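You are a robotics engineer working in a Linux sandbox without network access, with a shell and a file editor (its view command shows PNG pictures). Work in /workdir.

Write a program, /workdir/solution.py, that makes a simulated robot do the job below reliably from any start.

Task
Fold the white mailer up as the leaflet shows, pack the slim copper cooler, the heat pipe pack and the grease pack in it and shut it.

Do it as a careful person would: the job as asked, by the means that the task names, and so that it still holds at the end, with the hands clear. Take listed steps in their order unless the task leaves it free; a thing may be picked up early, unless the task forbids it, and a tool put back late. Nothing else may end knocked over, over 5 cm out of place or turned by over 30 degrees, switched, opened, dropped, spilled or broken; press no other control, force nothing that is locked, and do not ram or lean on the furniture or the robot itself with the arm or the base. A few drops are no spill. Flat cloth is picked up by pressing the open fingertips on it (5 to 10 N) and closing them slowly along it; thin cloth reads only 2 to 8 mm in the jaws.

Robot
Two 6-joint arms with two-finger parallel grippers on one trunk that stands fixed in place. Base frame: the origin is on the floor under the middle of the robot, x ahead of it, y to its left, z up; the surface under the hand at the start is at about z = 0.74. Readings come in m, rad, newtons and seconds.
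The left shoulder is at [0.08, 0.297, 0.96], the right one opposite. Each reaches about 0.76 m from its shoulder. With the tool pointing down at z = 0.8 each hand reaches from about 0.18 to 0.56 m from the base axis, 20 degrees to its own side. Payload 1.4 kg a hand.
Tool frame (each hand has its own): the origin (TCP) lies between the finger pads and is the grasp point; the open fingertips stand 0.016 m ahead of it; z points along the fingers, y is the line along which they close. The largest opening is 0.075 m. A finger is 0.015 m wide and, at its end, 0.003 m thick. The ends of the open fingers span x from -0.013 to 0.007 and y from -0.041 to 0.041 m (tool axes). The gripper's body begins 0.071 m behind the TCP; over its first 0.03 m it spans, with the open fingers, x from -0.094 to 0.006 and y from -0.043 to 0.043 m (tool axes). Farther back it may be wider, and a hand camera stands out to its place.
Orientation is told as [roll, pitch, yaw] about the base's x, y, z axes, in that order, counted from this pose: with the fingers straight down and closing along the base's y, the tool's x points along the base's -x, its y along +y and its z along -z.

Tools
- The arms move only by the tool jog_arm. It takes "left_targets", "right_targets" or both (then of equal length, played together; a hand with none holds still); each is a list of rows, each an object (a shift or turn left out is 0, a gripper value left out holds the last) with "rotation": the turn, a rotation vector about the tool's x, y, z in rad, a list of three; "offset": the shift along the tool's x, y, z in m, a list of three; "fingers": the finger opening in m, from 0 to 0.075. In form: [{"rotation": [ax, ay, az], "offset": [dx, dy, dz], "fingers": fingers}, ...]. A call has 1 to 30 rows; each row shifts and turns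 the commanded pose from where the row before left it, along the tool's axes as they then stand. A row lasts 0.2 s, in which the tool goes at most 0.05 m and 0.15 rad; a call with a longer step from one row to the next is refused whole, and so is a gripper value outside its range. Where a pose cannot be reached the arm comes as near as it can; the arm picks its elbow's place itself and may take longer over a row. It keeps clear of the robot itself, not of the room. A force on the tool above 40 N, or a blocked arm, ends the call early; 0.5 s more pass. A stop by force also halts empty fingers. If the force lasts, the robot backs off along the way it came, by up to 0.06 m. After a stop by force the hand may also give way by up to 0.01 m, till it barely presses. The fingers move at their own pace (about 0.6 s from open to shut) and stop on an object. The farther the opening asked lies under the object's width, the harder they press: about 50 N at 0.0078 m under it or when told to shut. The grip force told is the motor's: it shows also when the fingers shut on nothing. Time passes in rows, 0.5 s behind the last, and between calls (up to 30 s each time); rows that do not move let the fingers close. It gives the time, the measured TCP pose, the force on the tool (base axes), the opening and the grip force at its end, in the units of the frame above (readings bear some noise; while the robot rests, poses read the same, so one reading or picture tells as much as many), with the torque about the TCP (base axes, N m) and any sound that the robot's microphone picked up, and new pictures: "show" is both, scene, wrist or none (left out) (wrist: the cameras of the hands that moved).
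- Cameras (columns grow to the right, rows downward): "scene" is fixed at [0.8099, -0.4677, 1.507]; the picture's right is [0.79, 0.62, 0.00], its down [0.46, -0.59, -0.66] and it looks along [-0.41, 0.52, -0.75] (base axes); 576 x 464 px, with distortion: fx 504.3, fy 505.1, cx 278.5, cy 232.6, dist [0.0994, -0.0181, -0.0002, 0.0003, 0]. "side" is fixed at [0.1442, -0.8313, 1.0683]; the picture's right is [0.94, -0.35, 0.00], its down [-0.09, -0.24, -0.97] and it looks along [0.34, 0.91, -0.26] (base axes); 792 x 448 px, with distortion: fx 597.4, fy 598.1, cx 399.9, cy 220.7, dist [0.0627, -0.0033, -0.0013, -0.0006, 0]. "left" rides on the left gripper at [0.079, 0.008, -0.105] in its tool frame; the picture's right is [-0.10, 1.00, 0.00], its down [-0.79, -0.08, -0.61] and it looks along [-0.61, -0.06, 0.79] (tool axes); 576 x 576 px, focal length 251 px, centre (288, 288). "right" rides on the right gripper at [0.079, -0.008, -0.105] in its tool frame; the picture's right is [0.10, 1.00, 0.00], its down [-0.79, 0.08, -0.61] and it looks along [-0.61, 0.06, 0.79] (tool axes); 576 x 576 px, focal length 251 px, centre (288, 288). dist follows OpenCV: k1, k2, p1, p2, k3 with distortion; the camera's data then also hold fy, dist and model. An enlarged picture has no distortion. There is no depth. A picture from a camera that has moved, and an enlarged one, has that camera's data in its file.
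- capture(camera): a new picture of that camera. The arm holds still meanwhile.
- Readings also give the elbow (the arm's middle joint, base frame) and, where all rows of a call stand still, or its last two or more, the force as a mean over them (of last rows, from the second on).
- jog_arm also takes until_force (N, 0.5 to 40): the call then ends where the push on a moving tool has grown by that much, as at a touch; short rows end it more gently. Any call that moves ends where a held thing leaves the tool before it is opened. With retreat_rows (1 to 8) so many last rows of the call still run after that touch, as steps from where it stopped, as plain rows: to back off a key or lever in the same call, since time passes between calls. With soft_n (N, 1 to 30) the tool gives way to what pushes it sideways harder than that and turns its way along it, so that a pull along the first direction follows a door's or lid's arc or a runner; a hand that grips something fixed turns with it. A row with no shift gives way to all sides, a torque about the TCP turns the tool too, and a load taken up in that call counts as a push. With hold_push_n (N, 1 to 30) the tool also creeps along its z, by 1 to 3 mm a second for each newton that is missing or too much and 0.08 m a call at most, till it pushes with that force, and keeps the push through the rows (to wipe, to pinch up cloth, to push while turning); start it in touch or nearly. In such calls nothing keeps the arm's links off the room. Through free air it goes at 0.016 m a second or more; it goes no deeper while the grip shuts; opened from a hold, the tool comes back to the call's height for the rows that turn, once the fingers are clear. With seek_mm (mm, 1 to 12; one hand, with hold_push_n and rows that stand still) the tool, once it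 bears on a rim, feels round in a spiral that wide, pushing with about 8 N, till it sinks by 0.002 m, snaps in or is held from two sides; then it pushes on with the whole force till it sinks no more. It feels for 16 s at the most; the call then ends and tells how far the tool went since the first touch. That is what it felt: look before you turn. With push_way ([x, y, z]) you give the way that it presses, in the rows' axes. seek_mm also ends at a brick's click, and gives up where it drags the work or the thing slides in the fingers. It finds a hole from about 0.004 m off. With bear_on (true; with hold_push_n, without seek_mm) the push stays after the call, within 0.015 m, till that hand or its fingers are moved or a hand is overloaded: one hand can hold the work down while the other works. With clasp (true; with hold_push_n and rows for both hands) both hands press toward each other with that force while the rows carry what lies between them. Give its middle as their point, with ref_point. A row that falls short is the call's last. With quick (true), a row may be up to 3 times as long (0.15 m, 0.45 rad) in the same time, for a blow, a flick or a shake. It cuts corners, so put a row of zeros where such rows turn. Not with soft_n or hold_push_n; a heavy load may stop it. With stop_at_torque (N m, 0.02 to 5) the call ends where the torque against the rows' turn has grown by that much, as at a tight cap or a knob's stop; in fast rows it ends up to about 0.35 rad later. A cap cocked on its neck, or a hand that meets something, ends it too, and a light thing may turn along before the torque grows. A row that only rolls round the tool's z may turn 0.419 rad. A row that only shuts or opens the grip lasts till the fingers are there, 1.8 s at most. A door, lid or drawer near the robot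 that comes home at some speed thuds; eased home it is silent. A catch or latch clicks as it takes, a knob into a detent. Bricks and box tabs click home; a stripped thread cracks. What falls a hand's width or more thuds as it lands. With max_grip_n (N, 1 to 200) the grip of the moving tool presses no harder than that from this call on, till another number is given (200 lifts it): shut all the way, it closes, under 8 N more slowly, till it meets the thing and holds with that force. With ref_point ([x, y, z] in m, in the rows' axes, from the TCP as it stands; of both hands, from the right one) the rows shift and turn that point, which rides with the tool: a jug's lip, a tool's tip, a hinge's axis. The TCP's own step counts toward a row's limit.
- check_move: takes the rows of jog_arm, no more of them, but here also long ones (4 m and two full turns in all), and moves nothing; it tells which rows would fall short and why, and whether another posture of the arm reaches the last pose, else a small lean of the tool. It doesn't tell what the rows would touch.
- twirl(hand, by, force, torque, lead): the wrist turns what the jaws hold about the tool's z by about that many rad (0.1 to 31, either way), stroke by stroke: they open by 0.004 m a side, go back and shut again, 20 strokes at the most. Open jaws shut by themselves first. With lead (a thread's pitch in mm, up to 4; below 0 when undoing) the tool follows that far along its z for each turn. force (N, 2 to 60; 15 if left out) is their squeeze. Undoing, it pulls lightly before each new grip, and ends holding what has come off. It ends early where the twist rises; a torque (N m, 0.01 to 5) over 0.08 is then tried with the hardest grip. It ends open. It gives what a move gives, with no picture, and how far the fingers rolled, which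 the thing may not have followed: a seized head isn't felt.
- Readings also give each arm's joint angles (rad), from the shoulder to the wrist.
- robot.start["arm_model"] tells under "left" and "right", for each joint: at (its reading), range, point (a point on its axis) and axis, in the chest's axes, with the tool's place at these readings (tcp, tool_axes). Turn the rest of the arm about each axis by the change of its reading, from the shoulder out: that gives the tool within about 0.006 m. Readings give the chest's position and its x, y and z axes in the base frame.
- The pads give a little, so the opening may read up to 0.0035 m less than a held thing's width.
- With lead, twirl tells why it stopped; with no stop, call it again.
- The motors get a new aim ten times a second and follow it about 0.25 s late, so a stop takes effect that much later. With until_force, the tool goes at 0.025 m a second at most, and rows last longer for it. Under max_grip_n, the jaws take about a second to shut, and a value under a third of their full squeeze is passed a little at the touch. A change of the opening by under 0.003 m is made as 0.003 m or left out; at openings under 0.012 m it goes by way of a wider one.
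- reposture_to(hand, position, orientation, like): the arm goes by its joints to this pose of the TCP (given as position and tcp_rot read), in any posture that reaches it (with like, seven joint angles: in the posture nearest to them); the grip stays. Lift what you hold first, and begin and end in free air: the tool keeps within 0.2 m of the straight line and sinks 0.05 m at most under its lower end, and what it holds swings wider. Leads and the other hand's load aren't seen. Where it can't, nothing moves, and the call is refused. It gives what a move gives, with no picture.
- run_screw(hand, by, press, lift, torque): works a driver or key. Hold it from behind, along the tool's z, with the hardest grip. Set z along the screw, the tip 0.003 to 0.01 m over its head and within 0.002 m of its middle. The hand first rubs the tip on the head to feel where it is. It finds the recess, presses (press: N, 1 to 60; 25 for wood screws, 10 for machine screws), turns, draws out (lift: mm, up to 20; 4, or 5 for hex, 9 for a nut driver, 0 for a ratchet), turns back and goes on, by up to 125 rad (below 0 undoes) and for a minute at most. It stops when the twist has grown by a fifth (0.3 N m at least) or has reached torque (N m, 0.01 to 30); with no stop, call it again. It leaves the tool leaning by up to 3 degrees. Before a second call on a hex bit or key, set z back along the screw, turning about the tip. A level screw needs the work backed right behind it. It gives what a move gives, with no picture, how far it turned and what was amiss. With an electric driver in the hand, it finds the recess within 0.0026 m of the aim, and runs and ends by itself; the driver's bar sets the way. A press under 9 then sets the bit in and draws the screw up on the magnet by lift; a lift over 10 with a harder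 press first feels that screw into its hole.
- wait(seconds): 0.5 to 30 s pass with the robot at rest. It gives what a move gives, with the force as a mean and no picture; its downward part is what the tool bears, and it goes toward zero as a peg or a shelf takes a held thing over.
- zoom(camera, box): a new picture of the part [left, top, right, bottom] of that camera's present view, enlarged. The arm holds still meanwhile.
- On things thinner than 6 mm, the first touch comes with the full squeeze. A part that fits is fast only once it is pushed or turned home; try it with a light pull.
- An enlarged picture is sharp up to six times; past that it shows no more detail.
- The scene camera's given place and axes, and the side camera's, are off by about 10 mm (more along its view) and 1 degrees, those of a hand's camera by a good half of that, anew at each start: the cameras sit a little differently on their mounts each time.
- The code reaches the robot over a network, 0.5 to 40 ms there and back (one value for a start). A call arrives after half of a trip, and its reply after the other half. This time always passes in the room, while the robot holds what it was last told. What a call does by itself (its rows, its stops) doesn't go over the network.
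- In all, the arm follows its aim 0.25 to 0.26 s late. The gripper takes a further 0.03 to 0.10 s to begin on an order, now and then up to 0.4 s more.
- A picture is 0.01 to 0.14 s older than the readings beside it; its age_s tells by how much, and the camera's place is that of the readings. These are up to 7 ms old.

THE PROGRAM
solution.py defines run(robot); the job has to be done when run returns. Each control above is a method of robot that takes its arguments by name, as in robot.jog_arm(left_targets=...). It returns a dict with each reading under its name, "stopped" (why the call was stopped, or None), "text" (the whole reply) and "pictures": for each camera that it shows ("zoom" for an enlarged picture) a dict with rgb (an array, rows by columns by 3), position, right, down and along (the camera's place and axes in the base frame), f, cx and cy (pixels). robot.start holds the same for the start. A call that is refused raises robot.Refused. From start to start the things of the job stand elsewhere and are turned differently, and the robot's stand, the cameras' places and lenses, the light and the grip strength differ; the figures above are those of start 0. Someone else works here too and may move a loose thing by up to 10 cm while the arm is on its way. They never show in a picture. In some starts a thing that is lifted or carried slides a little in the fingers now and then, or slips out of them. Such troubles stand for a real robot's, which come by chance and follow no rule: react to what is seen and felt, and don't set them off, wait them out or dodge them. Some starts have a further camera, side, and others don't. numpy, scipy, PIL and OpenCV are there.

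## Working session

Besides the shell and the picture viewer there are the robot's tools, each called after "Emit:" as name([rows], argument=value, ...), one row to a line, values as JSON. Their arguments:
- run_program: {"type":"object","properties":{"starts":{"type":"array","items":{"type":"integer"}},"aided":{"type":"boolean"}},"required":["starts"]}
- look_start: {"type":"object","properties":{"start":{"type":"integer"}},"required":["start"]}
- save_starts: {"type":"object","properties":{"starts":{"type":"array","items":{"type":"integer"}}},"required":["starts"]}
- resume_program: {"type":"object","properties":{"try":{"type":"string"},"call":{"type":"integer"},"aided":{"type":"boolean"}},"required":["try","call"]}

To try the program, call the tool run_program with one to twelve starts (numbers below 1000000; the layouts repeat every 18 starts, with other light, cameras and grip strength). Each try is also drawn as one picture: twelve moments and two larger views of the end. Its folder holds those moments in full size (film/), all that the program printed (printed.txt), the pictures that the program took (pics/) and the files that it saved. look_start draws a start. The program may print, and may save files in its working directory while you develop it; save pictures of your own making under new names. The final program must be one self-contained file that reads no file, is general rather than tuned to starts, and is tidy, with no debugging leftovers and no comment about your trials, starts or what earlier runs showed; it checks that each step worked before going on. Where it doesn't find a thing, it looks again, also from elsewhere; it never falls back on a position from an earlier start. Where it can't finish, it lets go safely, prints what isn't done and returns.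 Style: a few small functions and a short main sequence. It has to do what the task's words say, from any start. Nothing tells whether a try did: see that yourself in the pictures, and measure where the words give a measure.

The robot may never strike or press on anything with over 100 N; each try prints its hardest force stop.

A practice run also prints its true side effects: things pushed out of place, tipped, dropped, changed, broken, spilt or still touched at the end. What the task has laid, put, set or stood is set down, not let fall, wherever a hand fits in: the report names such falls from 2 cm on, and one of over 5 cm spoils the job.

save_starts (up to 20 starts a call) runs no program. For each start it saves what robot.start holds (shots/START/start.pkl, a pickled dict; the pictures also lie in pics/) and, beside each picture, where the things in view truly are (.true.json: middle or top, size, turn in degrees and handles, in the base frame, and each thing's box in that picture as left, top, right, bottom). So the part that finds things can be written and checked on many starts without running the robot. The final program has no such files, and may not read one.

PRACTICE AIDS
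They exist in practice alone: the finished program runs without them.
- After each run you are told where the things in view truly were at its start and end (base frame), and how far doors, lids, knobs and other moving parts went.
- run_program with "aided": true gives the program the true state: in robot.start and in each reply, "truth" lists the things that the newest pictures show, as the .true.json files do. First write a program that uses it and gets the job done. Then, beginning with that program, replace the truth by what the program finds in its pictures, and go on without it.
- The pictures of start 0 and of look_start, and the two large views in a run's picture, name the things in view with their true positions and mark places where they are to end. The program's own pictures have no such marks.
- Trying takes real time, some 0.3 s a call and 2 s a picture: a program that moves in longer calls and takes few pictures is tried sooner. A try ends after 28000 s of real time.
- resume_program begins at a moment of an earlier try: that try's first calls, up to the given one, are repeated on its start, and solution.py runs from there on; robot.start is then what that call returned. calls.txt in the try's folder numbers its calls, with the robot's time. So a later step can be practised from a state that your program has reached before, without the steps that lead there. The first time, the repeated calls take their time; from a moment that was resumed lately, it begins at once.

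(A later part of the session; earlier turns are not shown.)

```bash
cd /workdir; cat dev/core.py
```

```text
import numpy as np, cv2
from collections import namedtuple
from scipy.spatial.transform import Rotation
TABLE=740.0
UP=np.array([0,0,1.])
def unit(v):
    v=np.array(v,float); return v/np.linalg.norm(v)
def turn(v):
    return cv2.Rodrigues(np.array(v,float))[0]
def turn_of(R):
    return Rotation.from_matrix(R).as_rotvec()
def sin(a): return np.sin(np.radians(a))
def cos(a): return np.cos(np.radians(a))

# ---------------------------------------------------------------- mailer
Panel=namedtuple('Panel','parent hinge out outline')
def make_panels():
    whole=lambda half:half+[(-x,y) for x,y in half[::-1] if x]
    ear=[(90,59.5),(139,59.5),(142.7,63),(142.7,105.7),(117.5,119.7),(90,122)]
    panels={'base':Panel(None,(0,0),(0,1),whole([(93.3,-56.5),(93.3,56.5)])),
        'front':Panel('base',(0,-56.5),(0,-1),whole([(90.5,-56.5),(90.5,-124),(10.5,-124),(9.1,-118.7),(5.3,-114.9),(0,-113.5)])),
        'back':Panel('base',(0,56.5),(0,1),whole([(90.5,56.5),(90.5,124.5)])),
        'lid':Panel('back',(0,124.5),(0,1),whole([(82.7,124.5),(82.7,234)])),
        'flap':Panel('lid',(0,234),(0,1),whole([(77.7,234),(77.7,274),(75,284.5),(67.3,292.3),(56.7,295.3)]))}
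    for s in(1,-1):
        for name,parent,x,outline in(('front ear','front',90,[(x,-y) for x,y in ear]),('back ear','back',90,ear),
            ('outer','base',93.3,[(93.3,-57.8),(161.3,-57.8),(161.3,57.8),(93.3,57.8)]),
            ('top',('outer',s),161.3,[(161.3,-53.7),(168.2,-53.5),(168.2,53.5),(161.3,53.7)]),
            ('inner',('top',s),168.2,[(168.2,-53.5),(234.5,-50.5),(234.5,-40),(238,-38),(238,-21),(234.5,-19),(234.5,19),(238,21),(238,38),(234.5,40),(234.5,50.5),(168.2,53.5)]),
            ('wing','lid',82,[(82,125.5),(91,128),(101,133),(111.5,141),(124,153),(141,173),(141,206.5),(82.7,227)])):
            panels[name,s]=Panel(parent,(s*x,0),(s,0),[(s*u,v) for u,v in outline])
    return panels
PANELS=make_panels()
def panel_frames(angles):
    frames={'base':(np.eye(3),np.zeros(3))}
    for name,p in PANELS.items():
        if p.parent:
            R,t=frames[p.parent]; h=np.r_[p.hinge,1.5]; Q=turn(np.radians(angles[name])*np.array([p.out[1],-p.out[0],0]))
            frames[name]=R@Q,t+R@(h-Q@h)
    return frames

# ---------------------------------------------------------------- arms
JOINTS=[0,1,3,4,5,6]
PLAY=np.radians([0.35,1.3,0.9,1.2,1.1,1.0])
STIFFNESS=np.array([80,70,70,23,16.5,20])*1e3
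Pose=namedtuple('Pose','point axes grip finger force',defaults=(0,0,np.zeros(3)))
def axes(wrist,camera):
    z=-unit(wrist); x=unit(np.array(camera,float)-z*(z@camera)); return np.stack([x,np.cross(z,x),z],1)
def tip_of(pose):
    return np.array([1,pose.finger,16.])
class Arm:
    def __init__(s,name,start):
        m=start['arm_model'][name]; chest=np.array([0,0,0.96]); s.name=name
        s.at=np.array(m['at'])[JOINTS]; s.limits=np.array(m['range'])[JOINTS]+np.radians([[3,-3]]*3+[[7,-7],[5,-5],[4,-4]])
        s.points=(np.array(m['point'])[JOINTS]+chest)*1e3; s.axes=np.array([unit(a) for a in np.array(m['axis'])[JOINTS]])
        s.tcp=(np.array(m['tcp'])+chest)*1e3; s.tool=Rotation.from_matrix(np.array(m['tool_axes']).T).as_matrix()
        s.error=np.zeros(17); s.read(start); s.rebase(); s.grip=s.width
    def read(s,r):
        s.q=np.array(r[s.name+'_joint angles'])[JOINTS]; s.width=r[s.name+'_grip_width']*1e3
        s.force=np.array(r[s.name+'_ft_force']); s.moment=np.array(r[s.name+'_moment']); s.squeeze=r[s.name+'_finger_force']
    def rebase(s):
        s.aim=s.q.copy(); s.goal=s.q.copy(); s.side=np.zeros(6); s.bend=np.zeros(6); s.push=np.zeros(3)
    def chain(s,q):
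        R=np.eye(3); t=np.zeros(3); P=[]; A=[]
        for p,a,d in zip(s.points,s.axes,q-s.at):
            P.append(R@p+t); A.append(R@a); Q=turn(a*d); t=t+R@(p-Q@p); R=R@Q
        return R@s.tcp+t,R@s.tool,np.array(P),np.array(A)
    def true(s,q=None,e=None):
        q=s.q if q is None else q; e=s.error if e is None else e
        p,R,P,A=s.chain(q); sag=7.5e-5*(A*np.cross(p+R@[-44,0,-90]-P,-UP)).sum(1)*[0,0,0,1,1,0]
        p,R=s.chain(q+e[:6]+sag)[:2]; B=turn([e[9],e[10],0])
        return B@(p-s.points[0])+s.points[0]+e[6:9],B@R
    def solve(s,p,R,q):
        for _ in range(40):
            pp,RR=s.true(q); e=np.r_[p-pp,150*turn_of(R@RR.T)]
            if e@e<0.002: break
            _,_,P,A=s.chain(q); J=np.vstack([np.cross(A,pp-P).T,150*A.T])
            dq=J.T@np.linalg.solve(J@J.T+20*np.eye(6),e)
            q=np.clip(q+dq*min(1,0.4/abs(dq).max()),*s.limits.T)
        return q,np.linalg.norm(e)
    def levers(s,q,tip):
        p,R,P,A=s.chain(q); return np.cross(A,p+R@tip-P)
    def posture(s,p,R):
        d=p-200*R[:,2]-s.points[0]; best=None
        for roll in(0,1.5,-1.5):
            q,miss=s.solve(p,R,np.array([np.arctan2(d[1],d[0]),0.24,1.4,1.0,1.57,roll]))
            if best is None or miss<best[1]: best=q,miss
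            if miss<0.5: break
        return best
    def rows(s,path):
        """Rows that lead the joints through the path, each aimed past its dead band."""
        rows=[]; p0,R0=s.chain(s.aim)[:2]
        for q,bend,grip in path:
            s.side=np.clip(s.side+(q+bend-s.goal-s.bend)/0.003,-1,1); s.goal,s.bend=q,bend; s.aim=q+bend+PLAY*s.side
            p,R=s.chain(s.aim)[:2]; rows.append((R0.T@(p-p0)/1e3,turn_of(R0.T@R),grip)); p0,R0=p,R
        return rows
    def correction(s):
        error=s.goal-s.q; lead=s.aim-s.q; p0,R0=s.chain(s.aim)[:2]
        s.aim=np.where(abs(error)<0.0015,s.q+0.7*lead,np.where(error*lead>0,s.aim+error,s.goal+0.85*PLAY*np.sign(error)))
        p,R=s.chain(s.aim)[:2]
        return [(R0.T@(p-p0)/1e3,turn_of(R0.T@R),None)]

class Trouble(Exception): pass

class Hands:
    """Moves the two arms (keys 1: right, -1: left) through poses given in the mailer's frame, in mm."""
    def __init__(s,robot,start):
        s.robot=robot; s.arm={1:Arm('right',start),-1:Arm('left',start)}; s.place=np.zeros(3)
    def frame(s):
        return turn([0,0,s.place[2]]),np.r_[s.place[:2],TABLE]
    def tip(s,h,finger=0):
        M,o=s.frame(); p,R=s.arm[h].true(); return M.T@(p+R@[1,finger,16]-o)
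    def take(s,reply):
        for a in s.arm.values(): a.read(reply)
        s.reply=reply; return reply
    def send(s,rows,**options):
        parts=[max(1,*[int(np.ceil(max(np.linalg.norm(o)/0.048,np.linalg.norm(r)/0.145))) for o,r,_ in step]) for step in zip(*rows.values())]
        calls={}
        for h,steps in rows.items():
            out=calls[s.arm[h].name+'_targets']=[]
            for (o,r,grip),n in zip(steps,parts):
                for i in range(n):
                    out.append({'offset':(turn(r*i/n).T@o/n).tolist(),'rotation':(r/n).tolist()})
                    if grip is not None and grip!=s.arm[h].grip: out[-1]['fingers']=grip/1e3; s.arm[h].grip=grip
        for i in range(0,sum(parts),30):
            chunk={k:v[i:i+30] for k,v in calls.items()}
            text=s.robot.check_move(**chunk)['text']
            if 'every row' not in text: raise Trouble(text[:200])
            if s.take(s.robot.jog_arm(**chunk,**options))['stopped']:
                print('   STOPPED',s.reply['stopped'])
                for h in rows: s.arm[h].rebase()
                return False
        return True
    def play(s,paths,settle,**options):
        n=max(map(len,paths.values()))+1
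        done=s.send({h:s.arm[h].rows(path+path[-1:]*(n-len(path))) for h,path in paths.items()},**options)
        for _ in range(settle):
            if done and any(np.linalg.norm(s.arm[h].true()[0]-s.arm[h].true(s.arm[h].goal)[0])>0.8 for h in paths):
                s.send({h:s.arm[h].correction() for h in paths})
        return done
    def target(s,pose):
        M,o=s.frame(); R=M@pose.axes; return o+M@np.array(pose.point,float)-R@tip_of(pose),R
    def line(s,h,poses,step):
        a=s.arm[h]; q=a.goal; p0,R0=a.true(q); path=[]
        for pose in poses:
            p1,R1=s.target(pose); tip=tip_of(pose); f0,a.push=a.push,s.frame()[0]@pose.force
            t0,t1=p0+R0@tip,p1+R1@tip; d=turn_of(R0.T@R1)
            n=max(1,int(np.ceil(max(np.linalg.norm(t1-t0)/step,np.linalg.norm(a.push-f0)/6,np.linalg.norm(d)/min(0.12,step/150)))))
            for i in range(1,n+1):
                R=R0@turn(d*i/n); q,miss=a.solve(t0+(t1-t0)*i/n-R@tip,R,q)
                path.append((q,a.levers(q,tip)@(f0+(a.push-f0)*i/n)/STIFFNESS,pose.grip))
            if miss>1: print('   UNREACHABLE',h,np.round(pose.point),round(miss,1),np.degrees(q).round())
            p0,R0=p1,R1
        return path
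    def move(s,poses,step=20,settle=0,**options):
        """Straight lines of the fingertip; poses maps each moving hand to a list."""
        return s.play({h:s.line(h,p,step) for h,p in poses.items()},settle,**options)
    def swing(s,poses,settle=0):
        """Free-air travel, linear in the joints."""
        paths={}
        for h,stops in poses.items():
            a=s.arm[h]; q0=a.goal; paths[h]=[]
            for pose in stops:
                q1,miss=a.posture(*s.target(pose))
                if miss>1: print('   UNREACHABLE',h,np.round(pose.point),round(miss,1),np.degrees(q1).round())
                (p0,R0),(p1,R1)=a.true(q0),a.true(q1)
                n=1+int(max(np.linalg.norm(p1-p0)/38,np.linalg.norm(turn_of(R0.T@R1))/0.125,abs(q1-q0).max()/0.13))
                paths[h]+=[(q0+(q1-q0)*i/n,np.zeros(6),pose.grip) for i in range(1,n+1)]; q0=q1; a.push=np.zeros(3)
        return s.play(paths,settle)
    def lacking(s,h,pose):
        """The further force that would bring the fingertip to its place."""
        a=s.arm[h]; J=a.levers(a.q,tip_of(pose))@s.frame()[0]; miss=pose.point-s.tip(h,pose.finger)
        if pose.force[2]<-PRESS: miss[2]=0
        force=np.linalg.solve(J.T@(J/STIFFNESS[:,None])+1.5*np.eye(3),miss)
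        if pose.force[2]<-PRESS: force[2]=0
        return force
    def track(s,stages,step=10,gain=0.9,after=None):
        """Moves through stages of poses under load, making up for what the soft joints give."""
        extra={h:np.zeros(3) for h in(1,-1)}
        for stage in stages:
            s.move({h:[p._replace(force=p.force+extra[h]) for p in poses] for h,poses in stage.items()},step)
            for h,poses in stage.items(): extra[h]=np.clip(extra[h]+gain*s.lacking(h,poses[-1]),-8,8)
            if after: after(extra)
        return extra
PRESS=7.9
```

```bash
cd /workdir; cat dev/steps.py
```

```text
from core import *
X,Y=np.array([1.,0,0]),np.array([0,1.,0])
def hand(out,camera,lean,tilt=0):
    """Tool axes: jaws across a crease, wrist tipped by tilt to the camera's side and then by lean outward."""
    return turn(np.radians(lean)*np.cross(UP,out))@axes(UP*cos(tilt)+camera*sin(tilt),camera)
def outer(R,out,grip):
    return np.sign(R[:,1]@out)*grip/2
def raised(pose,z):
    return pose._replace(point=np.r_[pose.point[:2],z],force=np.zeros(3))
def holder(h,x,y,lean=30,tilt=15,press=12):
    return Pose(np.array([x,y,2.]),hand(h*X,-Y,lean,tilt),0,0,-press*UP)
def rest(h): return Pose(np.array([h*270,-20,130.]),hand(h*X,-Y,10,0),0)

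def prise(b,h,name,hinge,out,camera,length,tilt=0,also={},top=34,hold=0):
    for attempt in range(4):
        if prise1(b,h,name,hinge,out,camera,length,tilt,also,top,hold): return
        b.look('side',hinge,80,True)
def prise1(b,h,name,hinge,out,camera,length,tilt,also,top,hold):
    grip=length-3; shut=length-28; k=outer(hand(out,camera,0,tilt),out,grip); axis=b.frame()[0]@np.cross(UP,out)
    at=lambda lean,z,grip=grip:Pose(hinge+out*(length+4)+z*UP+camera*(z<0)*tilt/5,hand(out,camera,lean,tilt),grip,k)
    b.swing({h:[at(5,60)],**also}); b.move({h:[at(5,8)]},settle=2)
    b.move({h:[at(5,-18)]},8); free=b.arm[h].moment@axis
    for lean in np.arange(2.8,-3,-0.6):
        b.move({h:[at(lean,-18)]},6); print('   lean',round(lean,1),np.round((b.arm[h].moment@axis-free)/grip*1e3,1))
        if (b.arm[h].moment@axis-free)/grip*1e3>7 or b.fake: break
    b.move({h:[at(lean,-18,shut)]},max_grip_n=10)
    w=length-7 if b.fake else b.arm[h].width; k=-np.sign(k)*w/2
    pivot=hinge+7*out if b.fake else b.tip(h,k); pivot[2]=-17; pivot+=camera*tilt/5
    roll=[Pose(pivot,hand(out,camera,-a,tilt),shut,k) for a in range(0,top-3,2)]
    b.move({h:roll},6); hold and b.wait(hold); b.look('side',hinge+out*30+20*UP,70); held=b.fake or b.arm[h].width>shut+3
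    z=(b.tip(h,k)[2] if held and not b.fake else 6)+1; loose=raised(roll[-1],z)
    b.move({h:[loose,loose,loose._replace(grip=length),raised(loose,z+3)._replace(grip=length)]},24)
    b.move({h:[raised(loose,55)._replace(grip=length)]},30,max_grip_n=200)
    b.angle[name]=14; return held

def press_down(b,h,hold,start,height=60):
    """Brings the pusher to its start and the other hand onto the base."""
    b.swing({h:[raised(start,height)],-h:[raised(hold,height)]})
    b.move({h:[raised(start,start.point[2]+8)],-h:[raised(hold,8)]},settle=1)
    b.move({h:[start],-h:[raised(hold,0),hold]},8)
    return hold._replace(point=b.tip(-h))
def overfold(b,h,name,at,stops,hold,view,height=60,away=None):
    """at(angle): the pusher's pose behind the panel at that angle."""
    hold=press_down(b,h,hold,at(stops[0]),height)
    stages=[{h:[at(a) for a in np.linspace(u,v,2+int((v-u)/12))[1:]],-h:[hold]} for u,v in zip(stops,stops[1:])]
    extra=b.track(stages,10); print('   extra',extra[h],extra[-h])
    b.angle[name]=stops[-1]; b.look('side',view+30*UP,80); b.wait(4)
    back=[at(a) for a in np.linspace(stops[-1]-10,95,5)]+[away or at(62)]; back=[p._replace(force=(p.force+extra[h])*max(0,1-i/4)*0.7) for i,p in enumerate(back)]
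    b.move({h:back},14)
    b.angle[name]=90; b.move({h:[raised(back[-1],110)],-h:[raised(hold,2),raised(hold,height)]})
    b.look('side',view+30*UP,80,True)

def front_wall(b):
    H=np.array([70,-56.5,0])
    prise(b,1,'front',H,-Y,X,67.5,also={-1:[rest(-1)]},top=38,hold=4); b.look('side',H,80,True); b.mark('fp')
    front_over(b)
def front_over(b):
    H=np.array([55,-56.5,0])
    def at(a):
        lean=np.interp(a,[13,45],[15,28]); R=hand(-Y,X,lean,np.interp(a,[13,100],[18,28]))
        u,z=(69.5,4.5) if a<5 else (67.5*cos(a)-15*sin(lean)-np.interp(a,[13,35],[4,7]),max(4.5,1.5+67.5*sin(a)-15*cos(lean))) if a<66 else (52*cos(a+3),1.5+52*sin(a+3))
        return Pose(H-u*Y+z*UP,R,75,outer(R,-Y,75),(Y*sin(a)+UP*cos(a))*np.interp(a,[15,40],[0,3.5]))
    overfold(b,1,'front',at,[0,15,24,36,50,68,90,110,128,140,150,154],holder(-1,-22,22,22,3,16),H)

def front_ear(b,h):
    H=np.array([h*90,-56.5,0]); R=lambda a:hand(h*X,-Y,np.interp(a,[-45,30],[44,52]),np.interp(a,[-45,0,150],[-18,-8,4]))
    def at(a):
        x,y=[np.interp(a,[-60,-45,-10,30,60,90,120,150],v) for v in([146,122,127,125,109,90,70,52],[-104,-101,-72,-44,-28,-22,-20,-28])]
        return Pose(np.array([h*x,y,15]),R(a),force=(Y*cos(a)-h*X*sin(a))*np.interp(a,[-30,0],[0,1.2]))
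    overfold(b,h,('front ear',h),at,[-60,-45,60,120,148,150],holder(-h,-h*35,0,12,3),H,110,at(90)._replace(point=np.array([h*118,-22,15])))

def back_ear(b,h):
    H=np.array([h*90,76,0])
    prise(b,h,('back ear',h),H,h*X,-Y,52.7,tilt=15,also={-h:[rest(-h)]}); b.look('side',H,80,True)
    R=hand(h*X,-Y,40,10); at=lambda a:Pose(H+h*X*(68.7 if a<5 else 45.7 if a<15 else 40.7*cos(a))+UP*(3.5 if a<15 else 1.5+40.7*sin(a)),R,force=(UP*cos(a)-h*X*sin(a))*np.interp(a,[10,30],[0,1.5]))
    overfold(b,h,('back ear',h),at,[0,10,90,152,154],holder(-h,-h*25,35,15,15),H)

def side_lift(b,h):
    H=np.array([h*168.2,0,0])
    prise(b,h,('inner',h),H,h*X,-Y,66.3,also={-h:[rest(-h)]}); b.look('side',H,80,True)

def on_back_ear(h,a,slant,grip=0,press=0):
    """A pinch on a back ear with the back wall at angle a; slant is the tool's angle to the wall's normal."""
    u,n=np.interp(slant,[-20,50],[36,32]),np.interp(slant,[-20,50],[30,28])
    return Pose(np.array([h*90,56.5+u*cos(a)-n*sin(a),1.5+u*sin(a)+n*cos(a)]),hand(h*X,-Y,0,a-slant),grip,0,-press*UP)
def drawn_back(pose,by):
    return pose._replace(point=pose.point-by*pose.axes[:,2],force=np.zeros(3))
def back_wall(b):
    held=None; V=np.array([0,80,50])
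    for h,a0,a1,slant in((-1,0,28,-9),(1,28,60,20),(-1,60,86,44)):
        start=on_back_ear(h,a0,slant,26); above=drawn_back(start,45)
        if not held: b.swing({h:[raised(above,130)],-h:[raised(drawn_back(on_back_ear(-h,28,20,26),45),130)]})
        b.move({h:[above]},settle=1); b.move({h:[start]},12,settle=1)
        b.move({h:[start._replace(grip=0)]*3}); b.look('side',V,120)
        if held: b.move({-h:[held._replace(grip=26)]*3+[drawn_back(held,50)._replace(grip=26)],h:[on_back_ear(h,a0,slant,0,4)]})
        b.angle['back']=a1
        b.move({h:[on_back_ear(h,a,slant,0,4) for a in np.linspace(a0,a1,5)]},10); held=on_back_ear(h,a1,slant); b.look('side',V,120)
    b.keep=on_back_ear(h,a1,slant,0,8); b.move({h:[b.keep]}); b.look('side',V,120,True)

def rolling(h,x,z,lean,grip,fx=0,fz=0):
    R=hand(h*X,-Y,lean,np.interp(z,[5,60],[12,24]) if x>150 else 24)
    return Pose(np.array([h*x,-8,z]),R,grip,-outer(R,h*X,grip),np.array([h*fx,0,fz]))
def side_roll(b,h):
    V=np.array([h*120,0,60]); A=b.angle
    def up(a):
        r=np.interp(a,[0,20,60,100],[135,131,126,121])
        return rolling(h,93.3+r*cos(a),3.5+r*sin(a),np.interp(a,[0,40],[50,44]),round(np.interp(a,[55,95],[0,70])),-0.9*sin(a),0.9*cos(a))
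    def over(a):
        r=np.interp(a,[40,90],[52,29]); lean=np.interp(a,[20,90,130],[44,40,28]); f=115/r; x=93.3-r*sin(a)-1.5*cos(a)
        return rolling(h,x,69.5+r*cos(a)+1.5*sin(a),lean,round(np.interp(a,[40,80],[70,35]) if a<80 else max(28,(94.8-x)/cos(lean))),-f*cos(min(a,90)),-f*sin(a))
    def down(a):
        lean=np.interp(a,[48,60,70],[28,14,2]); r=np.interp(a,[48,66],[23,62]); x=86.4-r*cos(a)-1.5*sin(a)
        return rolling(h,x,68.7-r*sin(a)+1.5*cos(a),lean,round((94.8-x)/cos(lean)),0,-110/r*cos(a))
    start=rolling(h,250,3.5,50,0)
    b.move({h:[raised(start,70)]},30); b.move({h:[raised(start,10)]},settle=1); b.move({h:[start,rolling(h,228,3.5,50,0)]},8)
    A['outer',h]=90; b.move({h:[up(a) for a in np.linspace(0,98,16)[1:]]},14); b.look('side',V,130)
    A['top',h]=90; b.move({h:[over(a) for a in np.linspace(8,130,13)[1:]]},10); b.look('side',V,130)
    A['inner',h]=70; b.move({h:[down(a) for a in np.linspace(48,70,9)[1:]]},10); b.look('side',V,130)
    seat(b,h)
def on_side(h,z,grip,press=0): return rolling(h,89.9,z,0,grip,0,-press)._replace(finger=0)
def seat(b,h):
    V=np.array([h*90,0,50]); b.angle['inner',h]=90
    b.move({h:[on_side(h,10,0)]*3},6); b.look('side',V,70)
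    b.move({h:[on_side(h,10,0)]*3},6,max_grip_n=6)
    b.move({h:[on_side(h,6,0,12)]*2},6); b.look('side',V,70)
    b.move({h:[on_side(h,10,0)]+[on_side(h,10,26)]*2+[drawn_back(on_side(h,10,26),85)]},max_grip_n=200)
    p=Pose(np.array([h*87,-20,72]),hand(h*X,-Y,0,20),0)
    b.move({h:[raised(p,85)]*3},settle=1)
    b.move({h:[p,p._replace(force=-17*UP)]},6); b.move({h:[p,raised(p,90)]}); b.look('side',V,70,True)
def take_side(b,h):
    b.move({h:[drawn_back(on_side(h,25,28),62)]},settle=1); b.move({h:[on_side(h,25,28)]},12)
    b.move({h:[on_side(h,25,0)]*3+[on_side(h,25,0,7)]})

def to_mailer(b,p):
    M,o=b.frame(); return M.T@(np.array(p,float)-o)
def reachable(b,h,pose):
    return b.arm[h].posture(*b.target(pose))[1]<0.5
def grasps(b,centre,along,width):
    for lean in(20,30,12,38,45):
        for h in sorted((1,-1),key=lambda h:-h*centre[0]):
            for u in(along,-along):
                pose=Pose(np.r_[centre[:2],3+lean/12],axes(UP*cos(lean)+u*sin(lean),u),width+22)
                if all(reachable(b,h,p) for p in(raised(pose,70),pose._replace(point=pose.point+8*Y))): return h,lean,pose
def pack(b,centre,along,width,level):
    h,lean,pick=grasps(b,centre,along,width); print('  grasp',h,lean)
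    put=Pose(np.array([0,0,pick.point[2]+3+16*level]),axes(UP*cos(lean)+h*X*sin(lean),h*X),0)
    gate=put._replace(point=np.array([h*200,-10,125]))
    b.swing({h:[raised(pick,110)]}); b.move({h:[raised(pick,35)]},settle=1); b.move({h:[pick]},10,settle=1)
    shut=pick._replace(grip=0); b.move({h:[shut]*6},max_grip_n=12); b.move({h:[raised(shut,70)]},20)
    b.swing({h:[gate]}); b.move({h:[raised(put,110)]},30,settle=1); b.move({h:[raised(put,put.point[2]+10)]},15,settle=1); b.move({h:[put._replace(force=-2*UP)]},5)
    b.look('side',np.array([0,0,50]),150); free=put._replace(grip=width+10)
    b.move({h:[free]*3+[raised(free,110),gate._replace(grip=width+10)]},25,max_grip_n=200)

LID=np.array([0,59,69.5])
def along(a): return UP*cos(a)-Y*sin(a)
def lid_back(b,h):
    R=hand(h*X,-Y,15,35); at=lambda a,f=0:Pose(LID+h*20*X+80*along(a)+5*along(a+90),R,0,0,-f*along(a+90))
    b.move({h:[at(20)]}); b.angle['lid']=-48
    b.move({h:[at(a,np.interp(a,[-20,0],[2,0])) for a in np.linspace(10,-50,7)]},12); b.look('side',LID,150); b.wait(3)
    b.angle['lid']=-25; b.move({h:[at(-30),at(0),at(20)]}); b.look('side',LID,150,True)
def on_flap(h,lid,flap,grip=0,press=0,x=40,tool=None):
    d=along(lid+flap if tool is None else tool)
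    return Pose(LID+h*x*X+109.5*along(lid)+38*along(lid+flap),axes(d*cos(12)+h*X*sin(12),h*X),grip,0,-press*UP)
def take_flap(b,h,lid,flap):
    start=on_flap(h,lid,flap,44,tool=0); start=start._replace(point=start.point-5*Y*sin(lid+flap)/0.42)
    b.swing({h:[drawn_back(start,50)._replace(point=start.point+[h*120,-60,50]),drawn_back(start,50)]},settle=1); b.move({h:[start]},12)
    keep=on_flap(h,-22,22,0,2); b.move({h:[start._replace(grip=0)]*2+[keep]}); b.angle['lid'],b.angle['flap']=-20,22
    return keep
def wing(b,h,lid=-22):
    def at(a,gap=0):
        R=hand(h*X,-Y,np.interp(a,[0,90],[62,55]),np.interp(a,[0,60,150],[-8,-8,14])); out,push=h*X*cos(a)+along(lid+90)*sin(a),along(lid+90)*cos(a)-h*X*sin(a)
        return Pose(LID+h*82*X+63*along(lid)+42*out-(gap+np.interp(a,[0,90,150],[11,3,7]))*push,R,0,0,push*2.3*(gap==0))
    start=at(0,14); side=start._replace(point=start.point+h*70*X)
    b.swing({h:[side._replace(point=side.point+[h*30,-80,0]),side]}); b.move({h:[start]},settle=1)
    stops=[0,30,70,110,145,150]; stages=[{h:[at(a) for a in np.linspace(u,v,2+int((v-u)/12))[1:]]} for u,v in zip(stops,stops[1:])]
    if b.fake:
        for st,a in zip(stages,stops[1:]): b.angle['wing',h]=a; b.move(st)
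    extra=b.track(stages,10); print('   extra',extra[h]); b.look('side',LID+60*UP,150); b.wait(4)
    back=[at(a) for a in np.linspace(140,95,4)]+[at(90,25)]; back=[p._replace(force=(p.force+extra[h])*max(0,1-i/4)*0.7) for i,p in enumerate(back)]
    b.angle['wing',h]=88; b.move({h:back+[back[-1]._replace(point=back[-1].point+[h*90,-60,0])]},14); b.look('side',LID+60*UP,150,True)
def leave_flap(b,h,pose):
    free=pose._replace(grip=40,force=np.zeros(3)); up=drawn_back(free,50)
    b.move({h:[free]*3+[up,up._replace(point=up.point+[h*150,-60,0])]},25)
def wings(b):
    keep=take_flap(b,-1,-25,0); b.look('side',LID+60*UP,150,True); wing(b,1); leave_flap(b,-1,keep); b.look('side',LID+60*UP,150,True)
    keep=take_flap(b,1,-24,12); wing(b,-1); b.mark('wg')
def crease_flap(b,h=1):
    b.angle['lid'],b.angle['flap']=-43,100
    b.move({h:[on_flap(h,l,f,0,4) for l,f in zip(np.linspace(-22,-45,7),np.linspace(22,100,7))]},12); b.look('side',LID+60*UP,150); b.wait(3)
    b.angle['lid'],b.angle['flap']=-23,58
    b.move({h:[on_flap(h,l,f,0,2) for l,f in zip(np.linspace(-45,-25,4),np.linspace(100,58,4))]},12)
    leave_flap(b,h,on_flap(h,-25,58)); b.look('side',LID+60*UP,150,True)
```

```bash
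cd /workdir; cat dev/devh.py dev/fk.py; cat dev/o.sh dev/show.sh; cat solution.py; cat dev/pre2.txt
```

```text
import sys,pickle,os,glob
from core import *
from PIL import Image
from blank import project
np.set_printoptions(precision=1,suppress=True,linewidth=200)
TN={'front wall':'front','back wall':'back','lid':'lid','tuck flap':'flap'}
for w,s in(('right',1),('left',-1)):
    for a,b in(('front ear','front ear'),('back ear','back ear'),('outer wall','outer'),('wall top','top'),('inner wall','inner'),('lid wing','wing')): TN[w+' '+a]=(b,s)
def sh(k): return k[0].upper()+(k[1] if k=='flap' else '') if isinstance(k,str) else ''.join(w[0] for w in k[0].split())+'+-'[k[1]<0]
def gpoints(g):
    t=[0,10,22,39,51,58,70]; xm=[-5,-11,-20,-40,-60,-80,-98]; th=[2.5,5,8,12,16,18,20]; P=[]; lab=[]
    for k in(1,-1):
        for d in np.arange(0,80,4.):
            x0=np.interp(d,t,xm); T=np.interp(d,t,th)
            for x in np.linspace(x0,7,int((7-x0)/4)+2):
                for y in(0,T*np.interp(x,[x0,max(x0+1,-10)],[.4,1])): P.append((x,k*(g/2+y),16-d)); lab.append('f%+d t%d'%(k,d))
    W=max(43,g/2+22)
    for x in np.linspace(-94,6,21):
        for y in np.linspace(-W,W,21):
            for d in(80 if abs(y)>43 else 87,100): P.append((x,y,16-d)); lab.append('rail')
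    for a in range(0,360,12):
        for d in range(100,211,8): P.append((-44+29*cos(a),29*sin(a),16-d)); lab.append('cyl')
        for d in range(210,250,8): P.append((-44+42*cos(a),42*sin(a),16-d)); lab.append('wrist')
    for x in np.linspace(70,100,6):
        for y in np.linspace(-18,18,6):
            for d in(108,124,140): P.append((x,y,16-d)); lab.append('cam')
    for x in range(-15,80,5): P.append((x,0,-125)); lab.append('stalk')
    return np.array(P),lab
def pdist(P,poly):
    A=np.array(poly,float); B=np.roll(A,-1,0); d=B-A; v=P[:,None,:2]-A
    t=np.clip((v*d).sum(2)/(d*d).sum(1),0,1); e=np.linalg.norm(v-t[...,None]*d,axis=2).min(1)
    c=((A[:,1]>P[:,1:2])!=(B[:,1]>P[:,1:2]))&(P[:,:1]<A[:,0]+d[:,0]*(P[:,1:2]-A[:,1])/np.where(d[:,1]==0,1e-9,d[:,1]))
    return np.hypot(np.where(c.sum(1)%2,0,e),P[:,2]-1.5)-1.5
class Counter:
    def __init__(s,r,n): s.r=r; s.n=n; s.start=r.start
    def __getattr__(s,k):
        f=getattr(s.r,k)
        def g(**a): s.n+=1; return f(**a)
        return g
class Dev(Hands):
    fake=False; k=0; verbose=True; shown={}
    def move(s,poses,*a,**k):
        r=Hands.move(s,poses,*a,**k); s.report(poses); return r
    def swing(s,poses,*a,**k):
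        r=Hands.swing(s,poses,*a,**k); s.report(poses); return r
    def take(s,r):
        for l in r['text'].split('\n'):
            if any(w in l.lower() for w in('sound','click','thud','heard')): print('   SOUND',l[:120])
        return Hands.take(s,r)
    def report(s,poses):
        if not s.verbose: return
        for h,p in poses.items():
            a=s.arm[h]; p=p[-1]
            if s.fake: print(' LR'[(h+3)//2],np.round(p.point),'q',np.degrees(a.goal).round().astype(int).tolist(),s.clear(h))
            else: print(' LR'[(h+3)//2],np.round(p.point),'e',s.tip(h,p.finger)-p.point,'F',(s.frame()[0].T@a.force).round(),'w %.1f/%.0f t %.0f'%(a.width,a.squeeze,s.reply['clock']))
    def cloud(s,h,q=None):
        a=s.arm[h]; p,R=a.true(a.goal if q is None else q); G,lab=gpoints(a.grip); W=[G@R.T+p]
        p0,_,P,A=a.chain(a.goal if q is None else q); P=P+p-p0; c=P[4]+A[4]*((P[5]-P[4])@A[4]); u=A[4]*np.sign(A[4]@(P[3]-P[2])); v=np.cross(u,R[:,2])
        H=[c+t*u+r*(v*cos(k)+R[:,2]*sin(k)) for t in range(0,105,8) for k in range(0,360,15) for r in([33] if t<100 else [10,22,33])]
        d=unit(P[3]-P[2]); v=unit(np.cross(d,UP)); w=np.cross(d,v)
        F=[P[3]-t*d+36*(v*cos(k)+w*sin(k)) for t in range(-30,200,12) for k in range(0,360,20)]
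        return np.vstack(W+[H,F]),lab+['motor']*len(H)+['arm']*len(F)
    def clear(s,h):
        W,lab=s.cloud(h); M,o=s.frame(); P=(W-o)@M; out=[]; deep=np.array([not(l[0]=='f' and int(l.split('t')[1])<9) for l in lab])
        for n,(R,t) in panel_frames(s.angle).items():
            d=pdist((P-t)@R,PANELS[n].outline)+np.where(deep,0,0 if abs(R[2,2])<.999 else 99)
            d=d+np.where(P[:,2]<12,99*(abs(R[2,2])>.999),0); i=d.argmin()
            if d[i]<7: out.append('%s:%.0f(%s)'%(sh(n),d[i],lab[i]))
        d=np.linalg.norm(np.maximum(W[:,[0,2]]-[172,850],0),axis=1); i=d.argmin()
        if d[i]<10: out.append('BEAM:%.0f(%s)'%(d[i] if d[i] else (W[:,0]-172)[d==0].min(),lab[i]))
        body=np.array([l[0]!='f' for l in lab]); 
        if P[body,2].min()<25: out.append('TABLE:%.0f'%P[body,2].min())
        from scipy.spatial import cKDTree
        d=cKDTree(s.cloud(-h)[0]).query(W)[0].min()
        if d<45: out.append('ARM:%.0f'%d)
        return ' '.join(out)
    def play(s,paths,settle,**o):
        if not s.fake: return Hands.play(s,paths,settle,**o)
        for h,p in paths.items():
            a=s.arm[h]; a.q=a.goal=a.aim=p[-1][0]; a.grip=a.width=p[-1][2]
        s.time+=0.7+0.2*max(map(len,paths.values()))+settle*.7
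        return True
    def wait(s,t):
        if s.fake: s.time+=t
        else: s.take(s.robot.wait(seconds=t))
    def look(s,cam,pt=None,half=100,sync=False):
        if s.fake: return
        s.k+=1; name=f'e{s.k:02d}'; M,o=s.frame()
        if cam in(1,-1):
            p,R=s.arm[cam].true(); sg=-cam; cam=s.arm[cam].name
            c=dict(position=(p+R@[79,8*sg,-105])/1e3,right=R@[-.1*sg,1,0],down=R@[-.79,-.08*sg,-.61],along=R@[-.61,-.06*sg,.79],f=251,cx=288,cy=288); H=W=576
        else: c=s.start['pictures'][cam]; H,W=c['rgb'].shape[:2]
        if pt is None: r=s.robot.capture(camera=cam); pic=r['pictures'][cam]
        else:
            P=(o+M@pt)/1e3; u,v=project(c,P); k=c['f']*half/1e3/((P-c['position'])@c['along'])
            r=s.robot.zoom(camera=cam,box=[int(max(0,u-k)),int(max(0,v-k)),int(min(W,u+k)),int(min(H,v+k))]); pic=r['pictures']['zoom']
        Image.fromarray(pic['rgb']).save(name+'.png'); T=r.get('truth',[])
        pickle.dump((cam,pic,T,{h:a.q for h,a in s.arm.items()},s.place.copy()),open(name+'.pkl','wb'))
        now={TN[t['name'][13:]]:t['now'] for t in T if 'now' in t}; s.now=now; m=[t for t in T if t['name']=='white mailer']
        print('  >>',name,' '.join(f'{sh(k)}={v:.0f}' for k,v in sorted(now.items(),key=lambda kv:sh(kv[0])) if abs(v-s.shown.get(k,0))>0.9),'|',*[(t['centre'],t['yaw'],t['tilt']) for t in m])
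        s.shown={**s.shown,**{k:v for k,v in now.items() if abs(v-s.shown.get(k,0))>0.9}}
        if sync and m:
            new=np.r_[np.array(m[0]['centre'][:2])*1e3,np.radians(m[0]['yaw'])]; d=new-s.place; d[2]=(d[2]+np.pi)%(2*np.pi)-np.pi
            s.place=s.place+np.where(abs(d)>[.7,.7,.011],d,0)
        sys.stdout.flush(); return now
    def mark(s,name):
        if s.fake: print('-----',name,round(s.time)); return
        r=s.robot; s.calls=r.n; s.robot=None; s.reply=dict(s.reply,pictures=None); s.where=os.path.basename(os.getcwd())
        pickle.dump(s,open(f'/workdir/dev/marks/{name}.pkl','wb')); s.robot=r; print('----- MARK',name,s.where,'call',r.n); sys.stdout.flush()
def begin(robot,mark=None,start=4,cx=None):
    if robot is not None: sys.stdout=open('out.txt','w')
    if mark and robot is not None:
        b=pickle.load(open(f'/workdir/dev/marks/{mark}.pkl','rb')); b.robot=Counter(robot,b.calls); b.k=0
        for a in b.arm.values():
            if not hasattr(a,'bend'): a.bend=np.zeros(6); a.push=np.zeros(3)
        return b
    st=pickle.load(open(f'/workdir/shots/{start}/start.pkl','rb')); b=Dev(robot and Counter(robot,0),st); b.start=st; b.angle={k:0 for k in PANELS}
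    c=pickle.load(open('/workdir/dev/cal4.pkl','rb'))
    for a in b.arm.values(): a.error=c[a.name].copy(); a.error[6:9]*=1e3; a.error[11:14]*=1e3
    x,y,a=pickle.load(open('/workdir/dev/poses.pkl','rb'))[start]; b.place=np.array([cx or x*1e3,y*1e3,a]); b.fake=robot is None; b.time=0
    return b
import sys; sys.path.insert(0,'/workdir/dev')
from devh import *; from steps import *
b=begin(None,cx=float(sys.argv[1]))
exec(sys.argv[2])
#!/bin/bash
cd /workdir; d=$(ls -d runs/* | tail -1); echo $d; grep -E "${1:-.}" $d/out.txt | cut -c1-${2:-140}
#!/bin/bash
# show.sh cols width
cd /workdir; d=$(ls -dt runs/* | head -1); cd $d; cut -c1-170 out.txt | tail -${3:-80}; python3 ../../dev/mont.py /workdir/pics/m.png ${1:-4} ${2:-400} $(ls e??.png | tail -${4:-30})
import sys; sys.path.insert(0,'/workdir/dev')
from devh import *; from steps import *
def run(robot):
    b=begin(robot,'r2'); I=pickle.load(open('/workdir/dev/items.pkl','rb'))[4]
    for k,n in enumerate(('slim copper cooler','heat pipe pack','grease pack')):
        t=I[n]; pack(b,to_mailer(b,np.array(t['centre'])*1e3),b.frame()[0].T@[cos(t['yaw']),sin(t['yaw']),0],t['size'][1]*1e3,k)
    b.swing({1:[rest(1)],-1:[rest(-1)]}); b.look('side',np.array([0,0,50]),170,True); b.mark('pk')
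for s in (1,-1):
  for n in ('front ear','back ear','outer','top','inner'): b.angle[n,s]=90
b.angle['front']=b.angle['back']=88
```

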